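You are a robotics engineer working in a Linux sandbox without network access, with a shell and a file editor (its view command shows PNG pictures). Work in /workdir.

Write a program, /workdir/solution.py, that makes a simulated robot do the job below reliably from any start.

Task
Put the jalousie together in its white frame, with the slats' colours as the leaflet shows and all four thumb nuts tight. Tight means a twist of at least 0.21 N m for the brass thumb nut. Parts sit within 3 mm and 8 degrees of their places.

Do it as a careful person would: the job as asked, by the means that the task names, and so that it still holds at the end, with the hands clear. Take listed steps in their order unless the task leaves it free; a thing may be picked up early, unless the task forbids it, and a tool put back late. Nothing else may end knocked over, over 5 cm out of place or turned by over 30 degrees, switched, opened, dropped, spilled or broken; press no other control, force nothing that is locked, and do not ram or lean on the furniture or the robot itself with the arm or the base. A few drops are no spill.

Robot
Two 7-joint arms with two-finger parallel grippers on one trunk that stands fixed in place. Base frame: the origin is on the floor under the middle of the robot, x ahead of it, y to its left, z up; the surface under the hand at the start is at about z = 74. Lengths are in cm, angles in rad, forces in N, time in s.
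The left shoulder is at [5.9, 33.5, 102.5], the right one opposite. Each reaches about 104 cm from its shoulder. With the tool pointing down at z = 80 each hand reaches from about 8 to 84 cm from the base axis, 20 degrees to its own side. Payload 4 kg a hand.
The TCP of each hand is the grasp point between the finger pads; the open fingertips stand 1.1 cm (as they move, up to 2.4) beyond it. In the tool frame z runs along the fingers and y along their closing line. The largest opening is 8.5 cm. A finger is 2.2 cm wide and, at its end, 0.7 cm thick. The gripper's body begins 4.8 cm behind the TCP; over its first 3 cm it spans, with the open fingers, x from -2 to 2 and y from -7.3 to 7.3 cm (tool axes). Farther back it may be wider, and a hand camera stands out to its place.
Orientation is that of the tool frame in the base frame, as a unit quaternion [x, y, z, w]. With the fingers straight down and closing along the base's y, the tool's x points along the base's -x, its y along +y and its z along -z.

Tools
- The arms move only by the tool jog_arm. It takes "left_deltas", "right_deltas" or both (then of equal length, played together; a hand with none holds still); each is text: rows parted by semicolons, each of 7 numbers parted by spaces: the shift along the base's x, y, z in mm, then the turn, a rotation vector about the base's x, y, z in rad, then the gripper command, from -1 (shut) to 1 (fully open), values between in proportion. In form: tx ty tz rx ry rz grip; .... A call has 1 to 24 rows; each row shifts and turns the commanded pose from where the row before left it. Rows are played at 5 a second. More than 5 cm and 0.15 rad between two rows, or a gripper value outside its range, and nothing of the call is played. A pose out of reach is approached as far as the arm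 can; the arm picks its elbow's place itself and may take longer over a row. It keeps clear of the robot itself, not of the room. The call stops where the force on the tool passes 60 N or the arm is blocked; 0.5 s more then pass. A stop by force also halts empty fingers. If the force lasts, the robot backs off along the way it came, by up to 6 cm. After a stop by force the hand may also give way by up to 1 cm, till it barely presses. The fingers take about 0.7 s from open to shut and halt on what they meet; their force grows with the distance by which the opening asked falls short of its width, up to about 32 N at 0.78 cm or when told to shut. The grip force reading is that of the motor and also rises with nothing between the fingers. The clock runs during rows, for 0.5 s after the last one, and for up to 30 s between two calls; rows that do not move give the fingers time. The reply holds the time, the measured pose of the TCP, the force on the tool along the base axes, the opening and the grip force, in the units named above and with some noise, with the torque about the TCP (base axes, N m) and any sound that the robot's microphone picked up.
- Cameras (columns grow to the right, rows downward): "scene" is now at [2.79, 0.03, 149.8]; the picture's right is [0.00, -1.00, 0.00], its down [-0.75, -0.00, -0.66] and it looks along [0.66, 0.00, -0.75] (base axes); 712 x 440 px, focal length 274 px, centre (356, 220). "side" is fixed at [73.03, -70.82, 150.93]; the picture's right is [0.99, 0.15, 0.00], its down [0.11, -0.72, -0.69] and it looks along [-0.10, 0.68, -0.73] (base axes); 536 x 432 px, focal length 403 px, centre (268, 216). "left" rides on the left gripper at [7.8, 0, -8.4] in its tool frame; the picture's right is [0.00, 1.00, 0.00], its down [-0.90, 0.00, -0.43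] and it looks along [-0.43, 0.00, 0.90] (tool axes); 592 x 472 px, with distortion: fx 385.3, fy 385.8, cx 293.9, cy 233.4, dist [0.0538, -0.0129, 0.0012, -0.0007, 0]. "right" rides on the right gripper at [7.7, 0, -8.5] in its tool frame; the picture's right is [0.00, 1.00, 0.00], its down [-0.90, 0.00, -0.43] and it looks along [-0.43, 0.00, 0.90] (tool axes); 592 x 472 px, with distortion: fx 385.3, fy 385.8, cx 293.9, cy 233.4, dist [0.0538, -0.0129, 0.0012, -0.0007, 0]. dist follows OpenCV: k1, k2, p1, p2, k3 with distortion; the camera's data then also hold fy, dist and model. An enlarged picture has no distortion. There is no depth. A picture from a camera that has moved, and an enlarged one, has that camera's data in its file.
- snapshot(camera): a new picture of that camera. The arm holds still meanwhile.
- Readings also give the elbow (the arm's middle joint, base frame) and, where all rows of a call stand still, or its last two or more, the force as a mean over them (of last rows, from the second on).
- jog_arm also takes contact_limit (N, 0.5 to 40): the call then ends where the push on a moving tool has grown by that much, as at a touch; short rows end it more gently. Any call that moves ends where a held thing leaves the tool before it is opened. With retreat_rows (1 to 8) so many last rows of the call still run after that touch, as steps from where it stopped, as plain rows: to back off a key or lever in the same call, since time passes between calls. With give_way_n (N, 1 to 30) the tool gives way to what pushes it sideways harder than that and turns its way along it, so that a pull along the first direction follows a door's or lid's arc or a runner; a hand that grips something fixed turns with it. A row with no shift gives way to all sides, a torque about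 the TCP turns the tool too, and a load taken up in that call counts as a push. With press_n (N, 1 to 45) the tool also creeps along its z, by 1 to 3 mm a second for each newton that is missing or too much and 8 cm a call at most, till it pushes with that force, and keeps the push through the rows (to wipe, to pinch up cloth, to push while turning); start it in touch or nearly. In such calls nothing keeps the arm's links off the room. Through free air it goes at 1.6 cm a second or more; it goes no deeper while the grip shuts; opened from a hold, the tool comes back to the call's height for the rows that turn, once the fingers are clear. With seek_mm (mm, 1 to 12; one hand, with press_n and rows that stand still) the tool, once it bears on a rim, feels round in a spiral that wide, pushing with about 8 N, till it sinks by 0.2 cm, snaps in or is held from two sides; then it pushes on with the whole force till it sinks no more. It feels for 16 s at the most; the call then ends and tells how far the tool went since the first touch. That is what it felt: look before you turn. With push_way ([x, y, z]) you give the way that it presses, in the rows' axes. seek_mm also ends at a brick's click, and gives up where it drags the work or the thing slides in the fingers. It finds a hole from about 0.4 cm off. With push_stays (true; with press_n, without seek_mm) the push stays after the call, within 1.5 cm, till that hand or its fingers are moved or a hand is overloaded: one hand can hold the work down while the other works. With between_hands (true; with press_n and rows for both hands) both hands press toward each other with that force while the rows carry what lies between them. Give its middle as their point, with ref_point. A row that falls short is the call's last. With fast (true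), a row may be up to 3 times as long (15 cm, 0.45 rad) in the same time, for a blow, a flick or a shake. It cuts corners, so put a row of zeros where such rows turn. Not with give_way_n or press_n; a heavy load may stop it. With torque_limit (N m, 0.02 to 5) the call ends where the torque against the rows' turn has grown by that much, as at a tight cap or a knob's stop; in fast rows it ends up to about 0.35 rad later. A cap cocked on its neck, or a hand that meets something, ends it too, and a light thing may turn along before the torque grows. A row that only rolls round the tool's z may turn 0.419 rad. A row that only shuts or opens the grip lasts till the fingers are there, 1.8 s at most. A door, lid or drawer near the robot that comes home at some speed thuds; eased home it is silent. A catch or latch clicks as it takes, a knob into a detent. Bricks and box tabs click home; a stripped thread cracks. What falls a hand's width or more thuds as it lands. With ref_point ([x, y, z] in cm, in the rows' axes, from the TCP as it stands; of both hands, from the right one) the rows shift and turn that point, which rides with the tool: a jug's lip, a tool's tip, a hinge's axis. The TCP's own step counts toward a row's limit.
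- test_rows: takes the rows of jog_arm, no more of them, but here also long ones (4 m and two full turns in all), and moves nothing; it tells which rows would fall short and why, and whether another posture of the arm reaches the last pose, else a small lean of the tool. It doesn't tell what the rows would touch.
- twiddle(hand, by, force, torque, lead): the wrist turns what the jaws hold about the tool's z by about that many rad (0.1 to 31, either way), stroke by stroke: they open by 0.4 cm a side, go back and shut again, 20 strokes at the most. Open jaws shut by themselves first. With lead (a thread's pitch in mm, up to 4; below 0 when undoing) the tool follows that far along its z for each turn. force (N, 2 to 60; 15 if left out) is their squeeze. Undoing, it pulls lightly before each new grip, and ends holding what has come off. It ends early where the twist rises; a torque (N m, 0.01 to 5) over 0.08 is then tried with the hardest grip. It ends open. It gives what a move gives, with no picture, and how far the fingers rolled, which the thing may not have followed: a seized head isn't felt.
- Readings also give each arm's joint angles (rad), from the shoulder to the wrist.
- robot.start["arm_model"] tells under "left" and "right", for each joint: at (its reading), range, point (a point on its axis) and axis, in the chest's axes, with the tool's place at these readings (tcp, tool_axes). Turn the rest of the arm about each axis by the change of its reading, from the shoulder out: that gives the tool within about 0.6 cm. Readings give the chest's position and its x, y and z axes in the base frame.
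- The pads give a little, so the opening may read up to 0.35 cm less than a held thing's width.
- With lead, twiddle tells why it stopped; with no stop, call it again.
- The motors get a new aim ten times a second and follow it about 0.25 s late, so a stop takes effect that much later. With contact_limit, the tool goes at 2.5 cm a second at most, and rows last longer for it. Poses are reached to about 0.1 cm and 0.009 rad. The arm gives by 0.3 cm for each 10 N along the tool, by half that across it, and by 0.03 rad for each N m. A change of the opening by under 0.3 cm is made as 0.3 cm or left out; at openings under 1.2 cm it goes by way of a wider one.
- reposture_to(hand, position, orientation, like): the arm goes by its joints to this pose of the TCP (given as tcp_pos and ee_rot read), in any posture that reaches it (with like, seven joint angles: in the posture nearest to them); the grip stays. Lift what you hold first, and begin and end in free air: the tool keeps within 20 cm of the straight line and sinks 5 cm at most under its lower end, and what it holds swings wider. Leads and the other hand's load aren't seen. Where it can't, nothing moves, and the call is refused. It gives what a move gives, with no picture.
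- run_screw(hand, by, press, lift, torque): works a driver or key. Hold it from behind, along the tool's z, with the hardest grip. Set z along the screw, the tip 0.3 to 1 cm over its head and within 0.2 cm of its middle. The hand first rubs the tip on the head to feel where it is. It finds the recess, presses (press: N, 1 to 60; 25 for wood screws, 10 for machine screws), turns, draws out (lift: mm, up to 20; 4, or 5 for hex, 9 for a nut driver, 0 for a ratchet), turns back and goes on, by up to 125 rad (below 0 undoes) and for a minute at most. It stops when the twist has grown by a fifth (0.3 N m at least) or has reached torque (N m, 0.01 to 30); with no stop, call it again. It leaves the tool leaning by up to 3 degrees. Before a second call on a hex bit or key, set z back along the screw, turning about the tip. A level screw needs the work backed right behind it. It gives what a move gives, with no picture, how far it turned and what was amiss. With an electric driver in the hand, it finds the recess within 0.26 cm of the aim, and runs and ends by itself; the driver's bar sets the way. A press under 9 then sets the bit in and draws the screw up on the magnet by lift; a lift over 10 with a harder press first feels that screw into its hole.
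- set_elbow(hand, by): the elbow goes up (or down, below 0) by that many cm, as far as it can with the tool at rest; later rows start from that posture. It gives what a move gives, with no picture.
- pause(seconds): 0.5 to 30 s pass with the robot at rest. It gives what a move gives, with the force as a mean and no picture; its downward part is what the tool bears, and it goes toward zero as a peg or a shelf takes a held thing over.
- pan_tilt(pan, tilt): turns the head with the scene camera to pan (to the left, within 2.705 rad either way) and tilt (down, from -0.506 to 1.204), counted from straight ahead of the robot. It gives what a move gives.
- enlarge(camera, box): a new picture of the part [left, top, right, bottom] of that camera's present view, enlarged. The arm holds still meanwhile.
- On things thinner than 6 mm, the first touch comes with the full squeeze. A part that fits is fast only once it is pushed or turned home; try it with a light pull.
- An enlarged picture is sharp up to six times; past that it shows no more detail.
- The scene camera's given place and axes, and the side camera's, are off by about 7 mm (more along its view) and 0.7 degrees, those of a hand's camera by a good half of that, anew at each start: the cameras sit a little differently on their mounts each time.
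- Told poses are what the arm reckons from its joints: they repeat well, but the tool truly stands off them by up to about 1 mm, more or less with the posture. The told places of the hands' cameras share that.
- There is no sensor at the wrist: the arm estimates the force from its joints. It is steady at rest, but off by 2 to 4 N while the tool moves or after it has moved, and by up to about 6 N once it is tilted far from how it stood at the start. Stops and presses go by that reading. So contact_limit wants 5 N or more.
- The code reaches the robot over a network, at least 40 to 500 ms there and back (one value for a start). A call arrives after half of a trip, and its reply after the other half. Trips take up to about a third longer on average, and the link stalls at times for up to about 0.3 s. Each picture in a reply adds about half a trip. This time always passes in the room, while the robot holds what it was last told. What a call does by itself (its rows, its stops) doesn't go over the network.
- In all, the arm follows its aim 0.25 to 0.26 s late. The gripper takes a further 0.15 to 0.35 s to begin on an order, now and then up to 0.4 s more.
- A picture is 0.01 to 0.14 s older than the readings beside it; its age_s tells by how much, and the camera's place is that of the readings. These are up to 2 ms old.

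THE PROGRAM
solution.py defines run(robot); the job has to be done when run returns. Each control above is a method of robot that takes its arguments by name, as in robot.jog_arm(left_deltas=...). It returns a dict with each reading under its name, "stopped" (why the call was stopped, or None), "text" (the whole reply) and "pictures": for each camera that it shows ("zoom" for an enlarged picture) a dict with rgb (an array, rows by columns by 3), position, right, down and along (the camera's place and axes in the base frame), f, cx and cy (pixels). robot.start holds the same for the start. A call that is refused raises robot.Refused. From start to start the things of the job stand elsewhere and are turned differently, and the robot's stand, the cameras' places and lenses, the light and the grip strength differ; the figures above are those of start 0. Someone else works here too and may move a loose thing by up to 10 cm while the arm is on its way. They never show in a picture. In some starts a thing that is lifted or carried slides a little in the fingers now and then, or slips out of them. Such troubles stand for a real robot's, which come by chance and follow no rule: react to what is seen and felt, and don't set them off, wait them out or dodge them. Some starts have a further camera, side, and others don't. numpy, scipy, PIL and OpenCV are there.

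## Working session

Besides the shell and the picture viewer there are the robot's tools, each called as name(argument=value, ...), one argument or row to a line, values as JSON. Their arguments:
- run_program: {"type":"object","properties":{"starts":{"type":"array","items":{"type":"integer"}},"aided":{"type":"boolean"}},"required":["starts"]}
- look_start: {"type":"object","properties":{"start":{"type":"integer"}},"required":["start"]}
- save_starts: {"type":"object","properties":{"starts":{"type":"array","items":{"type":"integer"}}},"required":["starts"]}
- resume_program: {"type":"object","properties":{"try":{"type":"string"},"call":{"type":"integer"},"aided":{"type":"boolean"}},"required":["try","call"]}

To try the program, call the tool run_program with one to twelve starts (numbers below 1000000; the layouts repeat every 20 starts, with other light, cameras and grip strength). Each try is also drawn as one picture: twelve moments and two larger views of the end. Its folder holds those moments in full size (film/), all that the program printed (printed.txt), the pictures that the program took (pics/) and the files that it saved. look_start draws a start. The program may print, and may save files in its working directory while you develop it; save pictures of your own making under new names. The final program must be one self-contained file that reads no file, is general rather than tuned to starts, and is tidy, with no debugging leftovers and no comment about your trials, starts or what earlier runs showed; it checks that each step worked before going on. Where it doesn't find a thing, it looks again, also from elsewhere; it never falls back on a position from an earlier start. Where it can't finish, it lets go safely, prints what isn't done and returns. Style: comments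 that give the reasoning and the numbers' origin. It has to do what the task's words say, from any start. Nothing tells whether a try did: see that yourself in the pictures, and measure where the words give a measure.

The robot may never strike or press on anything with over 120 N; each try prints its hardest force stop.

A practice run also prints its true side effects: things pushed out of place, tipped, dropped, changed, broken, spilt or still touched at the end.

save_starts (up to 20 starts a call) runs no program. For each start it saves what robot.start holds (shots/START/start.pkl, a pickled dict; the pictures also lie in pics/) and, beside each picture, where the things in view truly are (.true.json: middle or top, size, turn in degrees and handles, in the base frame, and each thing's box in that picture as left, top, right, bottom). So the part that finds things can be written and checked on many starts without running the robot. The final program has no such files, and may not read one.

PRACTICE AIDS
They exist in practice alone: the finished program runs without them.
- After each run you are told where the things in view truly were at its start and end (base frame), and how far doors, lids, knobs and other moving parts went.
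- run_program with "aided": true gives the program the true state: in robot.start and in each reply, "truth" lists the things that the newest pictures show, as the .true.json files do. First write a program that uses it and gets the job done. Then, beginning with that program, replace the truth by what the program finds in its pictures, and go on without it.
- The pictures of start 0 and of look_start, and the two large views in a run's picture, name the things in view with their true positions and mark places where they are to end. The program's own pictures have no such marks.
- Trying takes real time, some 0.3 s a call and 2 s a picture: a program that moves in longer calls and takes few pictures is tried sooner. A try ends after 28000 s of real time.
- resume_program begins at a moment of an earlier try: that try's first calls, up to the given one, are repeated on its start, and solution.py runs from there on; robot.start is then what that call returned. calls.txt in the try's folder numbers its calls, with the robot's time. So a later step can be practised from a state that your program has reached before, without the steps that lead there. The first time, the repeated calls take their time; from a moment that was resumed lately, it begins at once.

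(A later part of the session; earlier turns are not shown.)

View /workdir/view/a.png

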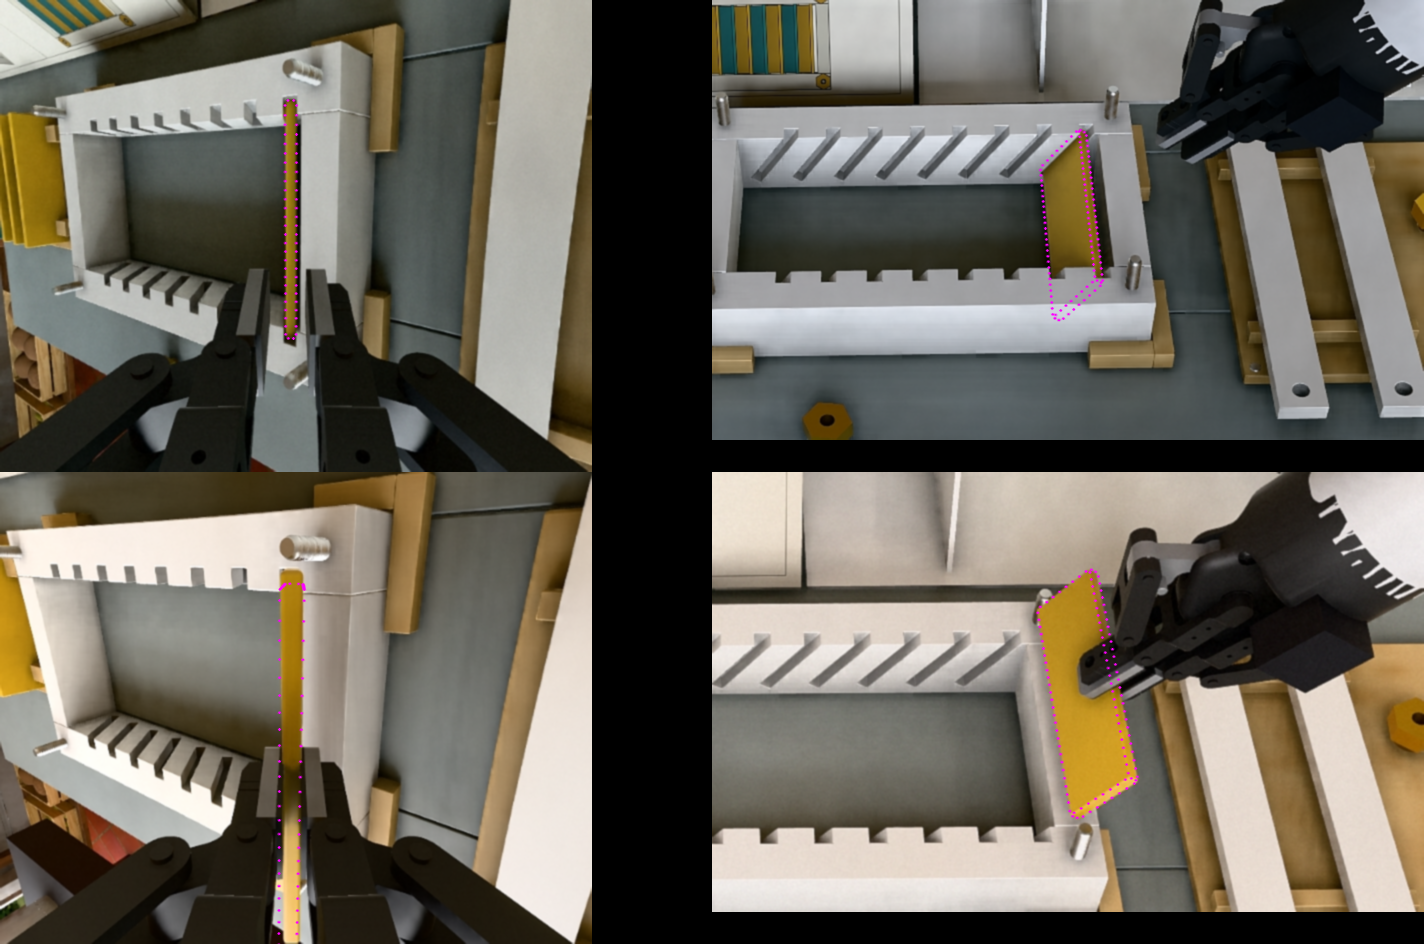

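```bash
cd /workdir && ls && wc -l src/*.py && cat src/a_geom.py src/b_vision.py
```

```text
build.sh
dev
lg.sh
log.txt
mont.py
pics
runs
sh.py
shots
sl.sh
solution.py
src
start0
tools_dump.py
view
  242 src/a_geom.py
  252 src/b_vision.py
  281 src/c_arm.py
  153 src/d_bench.py
  294 src/e_find.py
  450 src/f_job.py
 1672 total
"""Assemble the jalousie: eight slats in the leaflet's colours, two battens, four tight nuts.

Every part is found by fitting its drawn edges to pictures. The white frame is the gauge: it
calibrates the cameras, and a held part is measured against it just before it goes in.
Lengths are in cm, angles in degrees unless named otherwise, poses are 4 x 4 matrices.
"""
import functools
import itertools
from collections import namedtuple

import cv2
import numpy as np
from scipy import ndimage
from scipy.optimize import least_squares
from scipy.spatial.transform import Rotation

# ------------------------------------------------------------------------------------ poses

UP = np.array([0.0, 0.0, 1.0])


def pose(place=(0, 0, 0), axes=np.eye(3)):
    result = np.eye(4)
    result[:3, :3], result[:3, 3] = axes, place
    return result


def shift(x=0.0, y=0.0, z=0.0):
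    return pose((x, y, z))


def turn(axis, degrees):
    return pose(axes=Rotation.from_euler(axis, degrees, degrees=True).as_matrix())


def inverse(t):
    return np.linalg.inv(t)


def apply(t, points):
    return np.asarray(points) @ t[:3, :3].T + t[:3, 3]


def moved(t, by):
    """The pose t, shifted along the base's axes."""
    return pose(by) @ t


def twist(steps):
    """Poses from rows of (shift, rotation vector in rad)."""
    steps = np.asarray(steps, float)
    flat = steps.reshape(-1, 6)
    result = np.tile(np.eye(4), (len(flat), 1, 1))
    result[:, :3, :3], result[:, :3, 3] = Rotation.from_rotvec(flat[:, 3:]).as_matrix(), flat[:, :3]
    return result.reshape(steps.shape[:-1] + (4, 4))


def step(a, b):
    """Shift and rotation vector (rad) from pose a to pose b, along the base's axes."""
    return np.r_[b[:3, 3] - a[:3, 3], Rotation.from_matrix(b[:3, :3] @ a[:3, :3].T).as_rotvec()]


def stepped(t, by):
    return pose(t[:3, 3] + by[:3], Rotation.from_rotvec(by[3:]).as_matrix() @ t[:3, :3])


def apart(a, b):
    """Distance and angle between two poses."""
    by = step(a, b)
    return np.linalg.norm(by[:3]), np.degrees(np.linalg.norm(by[3:]))


def unit(v):
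    return v / np.maximum(np.linalg.norm(v, axis=-1, keepdims=True), 1e-9)


def angle(a, b):
    return np.degrees(np.arccos(np.clip(unit(a) @ unit(b), -1, 1)))


def spread(low, high, gap):
    """Middles of the equal pieces, none longer than gap, between low and high."""
    count = max(1, int(np.ceil(abs(high - low) / gap)))
    return low + (np.arange(count) + 0.5) / count * (high - low)


# ----------------------------------------------------------------------------------- shapes

def box(x, y, z):
    """An upright prism (outline, bottom, top) from three ranges."""
    return np.array([(x[0], y[0]), (x[1], y[0]), (x[1], y[1]), (x[0], y[1])], float), min(z), max(z)


def rod(sides, radius, z, at=(0, 0)):
    around = np.arange(sides) * 2 * np.pi / sides
    return radius * np.c_[np.cos(around), np.sin(around)] + at, min(z), max(z)


def ring(radius, centre, facing):
    """The rim of a round hole or stud, as marks (from, to, the normal of the face they lie in)."""
    corners = np.c_[rod(12, radius * 1.035, (0, 0))[0], np.zeros(12)] + centre   # 1 / cos 15 deg
    return [(a, b, facing * UP) for a, b in zip(corners, np.roll(corners, -1, 0))]


class Solid:
    """A convex body: the planes that bound it (normal . x <= offset) and a ball around it."""

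    def __init__(self, normals, offsets, centre, radius):
        self.normals, self.offsets, self.centre, self.radius = normals, offsets, centre, radius

    def placed(self, t):
        normals = self.normals @ t[:3, :3].T
        return Solid(normals, self.offsets + normals @ t[:3, 3], apply(t, self.centre), self.radius)

    def distance(self, points):
        """Never more than the true distance; below zero inside."""
        return (points @ self.normals.T - self.offsets).max(-1)

    def entry(self, origin, way, shrink=0.0):
        """The multiple of way at which a ray from origin enters the body; inf if it misses."""
        room = self.offsets - shrink - origin @ self.normals.T
        rate = way @ self.normals.T
        cross = room / np.where(np.abs(rate) < 1e-9, 1e-9, rate)
        first = np.where(rate <= -1e-9, cross, 0).max(-1)
        last = np.where(rate > -1e-9, cross, np.inf).min(-1)
        return np.where(first < last, first, np.inf)


class Shape:
    """A thing made of prisms, with sample points on its edges and faces, gap apart."""

    def __init__(self, prisms, marks=(), gap=0.5, drawn=True):
        self.solids, self.corners, lines, patches = [], np.empty((0, 3)), [], []
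        for outline, bottom, top in prisms:
            low, high = (np.c_[outline, np.full(len(outline), z)] for z in (bottom, top))
            corners = np.vstack([low, high])
            centre = corners.mean(0)
            out = unit(np.cross(np.roll(low, -1, 0) - low, UP))
            out *= np.sign(out[0] @ (low[0] - centre))
            solid = Solid(np.vstack([out, UP, -UP]), np.r_[(out * low).sum(1), top, -bottom],
                          centre, np.linalg.norm(corners - centre, axis=1).max())
            self.solids.append(solid)
            self.corners = np.vstack([self.corners, corners])
            for i in range(len(outline)):
                j = (i + 1) % len(outline)
                if drawn:       # the uprights of a round prism show only where they outline it
                    lines += [(low[i], low[j], out[i], -UP, True), (high[i], high[j], out[i], UP, True),
                              (low[i], high[i], out[i], out[i - 1], len(outline) <= 6)]
                grid = itertools.product(spread(0, 1, 1.5 * gap / np.linalg.norm(low[j] - low[i])),
                                         spread(0, top - bottom, 1.5 * gap))
                patches.append(([low[i] + s * (low[j] - low[i]) + h * UP for s, h in grid], out[i],
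                                np.linalg.norm(low[j] - low[i]) * (top - bottom)))
            grid = np.array(list(itertools.product(*(spread(c.min(), c.max(), 1.5 * gap) for c in outline.T))))
            grid = grid[((grid @ out[:, :2].T) < solid.offsets[:-2]).all(1)]
            area = cv2.contourArea(outline.astype(np.float32))
            patches += [(np.c_[grid, np.full(len(grid), z)], n, area) for z, n in ((bottom, -UP), (top, UP))]
        lines += [(np.array(a, float), np.array(b, float), n, n, True) for a, b, n in marks]
        samples = []
        for a, b, one, other, sharp in lines:
            along = spread(0, 1, gap / np.linalg.norm(b - a))
            samples += [(a + s * (b - a), (b - a) / len(along), one, other, sharp) for s in along]
        if samples:
            self.edge, self.piece, self.one, self.other, self.sharp = map(np.array, zip(*samples))
        self.face, self.facing, self.area = map(np.array, zip(*(
            (p, n, area / len(points)) for points, n, area in patches for p in points)))
        self.skin = np.vstack([self.corners, self.face] + ([self.edge] if drawn else []))

    def placed(self, t):
        return [solid.placed(t) for solid in self.solids]

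    def unhidden(self, points, eyes):
        """For each eye, the points that the thing's own bulk doesn't hide."""
        free = np.ones((len(eyes), len(points)), bool)
        for solid in self.solids if len(self.solids) > 1 else ():
            free &= solid.entry(points, eyes[:, None] - points, shrink=0.02) > 1
        return free

    def edges_seen(self, eyes):
        way = unit(eyes[:, None] - self.edge)
        one, other = (way * self.one).sum(-1), (way * self.other).sum(-1)
        # An edge between two faces is skipped where one of them is a mere sliver (under 7 deg).
        outline = (one > 0) != (other > 0)
        return (outline | (self.sharp & (np.minimum(one, other) > 0.12))) & self.unhidden(self.edge, eyes)

    def faces_seen(self, eyes):
        """For each eye, the area that each face sample shows to it."""
        facing = (unit(eyes[:, None] - self.face) * self.facing).sum(-1)
        return np.maximum(facing, 0) * self.area * self.unhidden(self.face, eyes)


# The kit's dimensions, measured in hand-camera pictures. The frame's origin is the middle of its
# top face; x runs along the slats (away from the robot), y along the battens (to the left).
FRAME_HEIGHT = 4.28
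SLOT_LEAN = 35                                  # from upright; the slots run down to the left
SLOT_MOUTHS = [-10.8 + 2.7 * k for k in range(8)]   # from the right, the leaflet's order of work
STUD_X, STUD_Y, STUD_TOP = 7.4, 12.4, 2.32
SIGNS = (1, -1)


def frame_marks():
    """The frame's clear edges: the rims of its top, the slots and the studs' ends."""
    marks, run = [], np.tan(np.radians(SLOT_LEAN))
    for s in SIGNS:
        marks += [((s * 8.8, -11, 0), (s * 8.8, 11, 0), UP),
                  ((-5.5, s * 13.7, -0.08), (5.5, s * 13.7, -0.08), UP),
                  ((-5.5, s * 11.5, -0.08), (5.5, s * 11.5, -0.08), UP)]
        for y in SLOT_MOUTHS:
            marks += [((s * 6.73, y - 0.25, 0), (s * 6.73, y + 0.25, 0), UP),
                      ((s * 5.85, y + 0.7, 0), (s * 5.85, y + 2.0, 0), UP)]
            for side in (y - 0.44, y + 0.44):
                marks += [((s * 6.0, side, 0), (s * 6.6, side, 0), UP),
                          ((s * 5.85, side + 0.6 * run, -0.6), (s * 5.85, side + 2.2 * run, -2.2), (-s, 0, 0))]
        for e in SIGNS:
            marks += ring(0.32, (s * STUD_X, e * STUD_Y, STUD_TOP), 1)
    return marks


FRAME_PRISMS = [prism for s in SIGNS for prism in (
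    box((s * 5.85, s * 8.8), (-13.7, 13.7), (-FRAME_HEIGHT, 0)),
    box((-5.85, 5.85), (s * 11.5, s * 13.7), (-FRAME_HEIGHT, -0.08)),
    *(rod(8, 0.42, (0, STUD_TOP), (s * STUD_X, e * STUD_Y)) for e in SIGNS))]
FRAME = Shape(FRAME_PRISMS, frame_marks(), gap=0.3, drawn=False)
FRAME_OUTLINE = Shape(FRAME_PRISMS, [m for m in frame_marks() if abs(m[1][0] - m[0][0]) + abs(m[1][1] - m[0][1]) > 1.2
                                     and m[0][2] > -0.1], gap=1.5, drawn=False)
# Slat and batten: x is the length, z the width of a slat and the thickness of a batten.
SLAT_SHAPE = Shape([box((-6.6, 6.6), (-0.3, 0.3), (-2.0, 2.0))], gap=0.5)
BATTEN_SHAPE = Shape([box((-13.7, 13.7), (-1.4, 1.4), (-0.5, 0.5))],
                     [m for s in SIGNS for e in SIGNS for m in ring(0.5, (s * STUD_Y, 0, e * 0.5), e)], gap=0.7)
# A nut is a hexagon (2.5 across its flats, which face y) on a round collar; z is its axis.
NUT_SHAPE = Shape([rod(6, 1.443, (-0.2, 0.9)), rod(12, 0.85, (-0.9, -0.2))],
                  [m for e in SIGNS for m in ring(0.42, (0, 0, e * 0.9), e)], gap=0.35)

# The wooden fixtures are mere obstacles: the frame's corner brackets, the slats' rack and the
# battens' tray, each from the point of the table under the middle of what it holds.
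BRACKETS = Shape([prism for s in SIGNS for e in SIGNS for prism in (
    box((s * 3.9, s * 10.2), (e * 13.7, e * 15.1), (0, 1.3)),
    box((s * 8.8, s * 10.2), (e * 9.8, e * 13.7), (0, 1.3)))], gap=9, drawn=False)
RACK = Shape([box((-7.5, 7.5), (-11, 11), (0, 0.8))]
             + [box((s * 4.0, s * 5.5), (-10.9, 10.9), (0.8, 2.0)) for s in SIGNS], gap=9, drawn=False)
TRAY = Shape([box((-9.9, 9.9), (-13.5, 5.4), (0, 0.8))]
             + [box((s * 6.5, s * 7.5), (-5.1, 5.1), (0.8, 1.8)) for s in SIGNS], gap=9, drawn=False)
IN_RACK, ON_TRAY = 2.8, 2.3     # height of a waiting slat's and batten's middle over the table


# ----------------------------------------------------------------------------------- vision

FAR = 1000.0        # the depth of a pixel that shows no known solid


class View:
    """A picture with its camera. mount corrects the told place, in the camera's own axes."""

    def __init__(self, picture, mount=np.eye(4), blind=()):
        u, _, v = np.linalg.svd(np.c_[picture["right"], picture["down"], picture["along"]])
        self.told = pose(picture["position"], u @ v)
        self.pose = self.told @ mount
        self.focal = np.array([picture["f"], picture.get("fy") or picture["f"]], float)
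        self.centre = np.array([picture["cx"], picture["cy"]]) - 0.5    # pixel corner to middle
        self.dist = picture.get("dist")
        self.image = cv2.GaussianBlur(picture["rgb"].astype(np.float32), (0, 0), 0.8)
        self.height, self.width = self.image.shape[:2]
        self.blind = list(blind)        # the robot's own solids, as they stood for this picture
        self.cache = {}

    @property
    def eye(self):
        return self.pose[:3, 3]

    def project(self, points):
        """Pixels and depths of points."""
        local = (points - self.eye) @ self.pose[:3, :3]
        depth = np.maximum(local[..., 2], 0.01)
        x, y = local[..., 0] / depth, local[..., 1] / depth
        if self.dist is not None:
            k1, k2, p1, p2, k3 = self.dist
            r2 = np.minimum(x * x + y * y, 1.5)     # the polynomial holds inside the picture only
            gain = 1 + r2 * (k1 + r2 * (k2 + r2 * k3))
            x, y = (x * gain + 2 * p1 * x * y + p2 * (r2 + 2 * x * x),
                    y * gain + 2 * p2 * x * y + p1 * (r2 + 2 * y * y))
        return np.stack([x, y], -1) * self.focal + self.centre, depth

    def rays(self, pixels):
        """Directions through pixels, scaled to unit depth."""
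        flat = (np.asarray(pixels, float) - self.centre) / self.focal
        if self.dist is not None:
            flat = cv2.undistortPoints(flat.reshape(-1, 1, 2), np.eye(3), np.array(self.dist)).reshape(flat.shape)
        return np.concatenate([flat, np.ones_like(flat[..., :1])], -1) @ self.pose[:3, :3].T

    def at_height(self, pixels, z):
        rays = self.rays(pixels)
        return self.eye + rays * ((z - self.eye[2]) / rays[..., 2:])

    def index(self, pixels):
        """Rows and columns of pixels, and which of them lie in the picture."""
        u, v = pixels[..., 0], pixels[..., 1]
        inside = (u > 2) & (u < self.width - 3) & (v > 2) & (v < self.height - 3)
        return np.where(inside, v + 0.5, 0).astype(int), np.where(inside, u + 0.5, 0).astype(int), inside

    def scale(self, point):
        """Pixels to the cm at a point."""
        return self.focal[0] / np.linalg.norm(point - self.eye)

    def depths(self, solids):
        """The depth of the nearest solid at each pixel, worked out at every third one and widened."""
        rays = self.rays(np.stack(np.meshgrid(np.arange(1, self.width + 2, 3), np.arange(1, self.height + 2, 3)), -1))
        ways, depth = unit(rays), np.full(rays.shape[:2], FAR, np.float32)
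        for solid in solids:
            to = solid.centre - self.eye
            near = ways @ to >= np.sqrt(to @ to - solid.radius ** 2) if to @ to > solid.radius ** 2 else depth > 0
            if solid.distance(self.eye) > 0:
                depth[near] = np.minimum(depth[near], solid.entry(self.eye, rays[near]))
        return cv2.erode(depth, np.ones((3, 3))).repeat(3, 0).repeat(3, 1)[:self.height, :self.width]

    def tint(self, colour):
        """From -1 to 1: how surely each pixel has the colour. The rules hold at any exposure."""
        if colour not in self.cache:
            r, g, b = np.moveaxis(self.image, -1, 0) + 4
            if colour == "teal":        # red is a fifth of green in teal, over 0.8 of it in the table
                sure = np.minimum((0.62 - r / g) / 0.1, (b / g - 0.68) / 0.08)
            elif colour == "white":     # no hue, and lighter than the picture's middle grey
                grey = self.image.mean(-1)
                sure = np.minimum((0.25 - np.abs(r - b) / g) / 0.06, (grey / np.median(grey) - 1.0) / 0.15)
            else:                       # blue is 0.55 red - 18 in the wood, 0.4 red - 40 in paint and brass
                red = np.maximum(r, g / 0.8)    # as it would be if it weren't clipped
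                sure = np.minimum((np.maximum(0.5 * red - 33, 0.03 * red + 5) - b) / 10, (0.24 - np.abs(g / r - 0.77)) / 0.05)
            self.cache[colour] = np.clip(sure, -1, 1)
        return self.cache[colour]

    def edge_maps(self, reach):
        """For 8 directions of an edge's normal: from 0 to 1, whether one lies within reach pixels."""
        if "edges" not in self.cache:
            gx, gy = (cv2.Sobel(self.image, -1, *order, scale=1 / 8) for order in ((1, 0), (0, 1)))
            split = ((gx * gx - gy * gy) + 2j * gx * gy).mean(-1)
            power = np.abs(split)       # half strength at 3 grey levels a pixel, thrice the grain
            self.cache["edges"] = [(power / (power + 9) * np.maximum(np.cos(np.angle(split) - k * np.pi / 4), 0) ** 2)
                                   .astype(np.float32) for k in range(8)]
        disc = cv2.getStructuringElement(cv2.MORPH_ELLIPSE, (2 * int(reach / 2) + 1,) * 2)
        return np.array([cv2.GaussianBlur(cv2.dilate(m, disc), (0, 0), max(reach / 2, 0.5)) for m in self.cache["edges"]])

    def find_edges(self, points, pieces, reach):
        """Across each drawn edge sample, the nearest strong edge: its pixel, normal, and if found."""
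        start = self.project(points)[0]
        along = unit(self.project(points + 0.1 * pieces)[0] - start)
        normal = along[:, ::-1] * (-1, 1)
        offsets = np.arange(-np.ceil(reach) - 1, np.ceil(reach) + 1.1, 0.5)
        profile = 0
        for side in (-1.5, 0, 1.5):     # three lines side by side calm the grain
            grid = (start[:, None] + offsets[:, None] * normal[:, None] + side * along[:, None]).astype(np.float32)
            profile = profile + cv2.remap(self.image, grid[..., 0], grid[..., 1], cv2.INTER_LINEAR) / 3
        slope = np.sqrt(((profile[:, 2:] - profile[:, :-2]) ** 2).mean(-1))
        before, peak, after = slope[:, :-2], slope[:, 1:-1], slope[:, 2:]
        merit = ((peak >= before) & (peak > after) & (peak > 2)) * np.minimum(peak, 12) / (1 + (offsets[2:-2] / reach) ** 2)
        best = np.arange(len(points)), merit.argmax(1)
        bend = np.minimum(before[best] - 2 * peak[best] + after[best], -1e-6)
        found = offsets[2:-2][best[1]] + 0.25 * (before[best] - after[best]) / bend
        return start + found[:, None] * normal, normal, merit[best] > 0


class Fit:
    """Matches one shape to some views. solids may hide it; twins are those of its own colour."""

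    def __init__(self, views, shape, colour, solids=(), twins=()):
        self.views, self.shape, self.colour = views, shape, colour
        self.depths = [view.depths(list(solids) + view.blind) for view in views]
        # Colour that a twin accounts for is no sign of this thing.
        self.tints = [np.minimum(view.tint(colour), view.depths(twins) == FAR) for view in views]

    def look_up(self, view, depths, points):
        """Pixels of points, their rows and columns, and which of them are in plain sight."""
        pixels, depth = view.project(points)
        rows, columns, inside = view.index(pixels)
        return pixels, rows, columns, inside & (depth < depths[rows, columns] - 0.1)

    def score(self, poses, maps):
        """How well each pose (families x members) explains edges and colour; about 1 at best."""
        shape, total = self.shape, 0
        axes, places = poses[..., :3, :3].swapaxes(-1, -2), poses[..., None, :3, 3]
        for view, depths, (edges, tint) in zip(self.views, self.depths, maps):
            eyes = np.einsum("nij,nj->ni", axes[:, 0], view.eye - places[:, 0, 0])
            seen, areas = shape.edges_seen(eyes), shape.faces_seen(eyes)
            some = seen.any(0)
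            points = shape.edge[some] @ axes + places
            pixels, rows, columns, free = self.look_up(view, depths, points)
            way = view.project(points[:, :1] + shape.piece[some] @ axes[:, :1])[0] - pixels[:, :1]
            bins = np.round(np.arctan2(way[..., 1], way[..., 0]) * 8 / np.pi + 4).astype(int) % 8
            length = np.linalg.norm(way, axis=-1) / view.scale(places[0, 0, 0]) * seen[:, None, some]
            # A hidden sample counts nothing; one in sight gains only above a third of a full edge.
            total = total + (free * length * (edges[bins, rows, columns] - 0.35)).sum(-1) / self.outline
            some = areas.any(0)
            _, rows, columns, free = self.look_up(view, depths, shape.face[some] @ axes + places)
            total = total + (free * areas[:, None, some] * tint[rows, columns]).sum(-1) / shape.area.sum() * 2
        return total / len(self.views)

    @property
    def outline(self):
        return np.linalg.norm(self.shape.piece, axis=1).sum() / 2

    def maps(self, reach, near):
        """Edge and colour maps that forgive an error of reach cm at the point near."""
        pixels = [min(reach * view.scale(near), 24) for view in self.views]
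        return [(view.edge_maps(n), cv2.GaussianBlur(tint, (0, 0), max(n / 2, 0.5)))
                for view, tint, n in zip(self.views, self.tints, pixels)]

    def search(self, seeds, reach, level=False, keep=24):
        """Climb from the best seeds (families x members, reach cm apart); poses, the best first.

        With level, the thing only slides and swivels as on a table.
        """
        random = np.random.default_rng(0)
        near = seeds[..., :3, 3].mean((0, 1))
        maps = self.maps(reach, near)
        chunks = np.array_split(seeds, min(len(seeds), 1 + seeds[..., 0, 0].size // 3000))
        scores = np.concatenate([self.score(chunk, maps) for chunk in chunks])
        poses = self.distinct(seeds.reshape(-1, 4, 4), scores.ravel(), reach, keep)
        # A turn's step is sized to move the farthest corner as much as a shift's does.
        levers = np.array([np.linalg.norm(np.delete(self.shape.corners, k, 1), axis=1).max() for k in range(3)])
        sizes = np.r_[1, 1, 0, 0, 0, 1 / levers.max()] if level else np.r_[1, 1, 1, 1 / levers]
        while reach > 0.06:
            for _ in range(3):
                steps = random.normal(size=(len(poses), 32, 6)) * sizes * reach * 0.5
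                steps[:, 0] = 0
                if level:
                    steps = (steps.reshape(len(poses), -1, 3) @ poses[:, :3, :3]).reshape(steps.shape)
                tries = poses[:, None] @ twist(steps)
                scores = self.score(tries, maps)
                poses, scores = tries[np.arange(len(poses)), scores.argmax(1)], scores.max(1)
            reach *= 0.6
            poses, maps = self.distinct(poses, scores, reach, keep), self.maps(reach, near)
        return poses

    def distinct(self, poses, scores, gap, count):
        """The best poses, leaving out those that put the shape where a better one does."""
        kept, clouds = [], np.empty((0,) + self.shape.corners.shape)
        for i in np.argsort(-scores)[:40 * count]:
            corners = apply(poses[i], self.shape.corners)
            if not (np.linalg.norm(clouds[:, :, None] - corners, axis=-1).min(-1).max(-1) < gap).any():
                kept.append(poses[i])
                clouds = np.concatenate([clouds, corners[None]])
                if len(kept) == count:
                    break
        return np.array(kept)

    def matches(self, t, reach):
        """For each view: the edge samples in sight, and where the picture has their edges."""
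        for view, depths in zip(self.views, self.depths):
            points = apply(t, self.shape.edge)
            use = self.shape.edges_seen(apply(inverse(t), view.eye)[None])[0] & self.look_up(view, depths, points)[3]
            if use.any():
                yield view, self.shape.edge[use], *view.find_edges(
                    points[use], self.shape.piece[use] @ t[:3, :3].T, max(1.2, reach * view.scale(t[:3, 3])))

    def adjust(self, guess, slack, level=False, reaches=(0.2, 0.12, 0.07, 0.04)):
        """Least squares on the edges. slack: how far the guess may be off, in three shifts and three
        turns, along the thing's own axes or, with level, along the base's."""
        sizes = np.r_[slack[:3], np.radians(slack[3:])]

        def place(x):
            return stepped(guess, x * sizes) if level else guess @ twist(x * sizes)

        def misses(x):
            gaps = self.gaps(place(x), matches)
            # Cauchy's loss at half a pixel: a wrong edge hardly pulls. The slack acts as a prior.
            return np.r_[np.sign(gaps) * np.sqrt(np.log1p((gaps / 0.5) ** 2)), x]

        best = np.zeros(6)
        for reach in reaches:
            matches = list(self.matches(place(best), reach))
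            best = least_squares(misses, best, max_nfev=15).x
        return place(best)

    @staticmethod
    def gaps(t, matches):
        return np.concatenate([[]] + [((view.project(apply(t, points))[0] - found) * normal).sum(1)[ok]
                                      for view, points, found, normal, ok in matches])

    def quality(self, t):
        """The shares of edge samples in sight that meet an edge, and of face samples that have the colour."""
        met = drawn = shown = tinted = 0
        for match in self.matches(t, 0.06):
            met += (np.abs(self.gaps(t, [match])) < max(1.0, 0.05 * match[0].scale(t[:3, 3]))).sum()
            drawn += len(match[1])
        for view, depths in zip(self.views, self.depths):
            _, rows, columns, free = self.look_up(view, depths, apply(t, self.shape.face))
            areas = self.shape.faces_seen(apply(inverse(t), view.eye)[None])[0] * free
            shown, tinted = shown + areas.sum(), tinted + areas @ (view.tint(self.colour)[rows, columns] > 0)
        # The floors keep a thing that is all but out of sight from passing.
        return met / max(drawn, 0.1 * len(self.shape.edge)), tinted / max(shown, 0.01 * self.shape.area.sum())


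def grid_of(t, reach_x, reach_y, gap, yaws=(0,)):
    """Seeds round the pose t: one family for each yaw, its members shifted over a level grid."""
    shifts = [(x, y, 0, 0, 0, 0) for x in spread(-reach_x, reach_x, gap) for y in spread(-reach_y, reach_y, gap)]
    shifts.sort(key=np.linalg.norm)
    return np.array([twist(shifts) @ stepped(t, np.r_[0, 0, 0, 0, 0, np.radians(yaw)]) for yaw in yaws])
```

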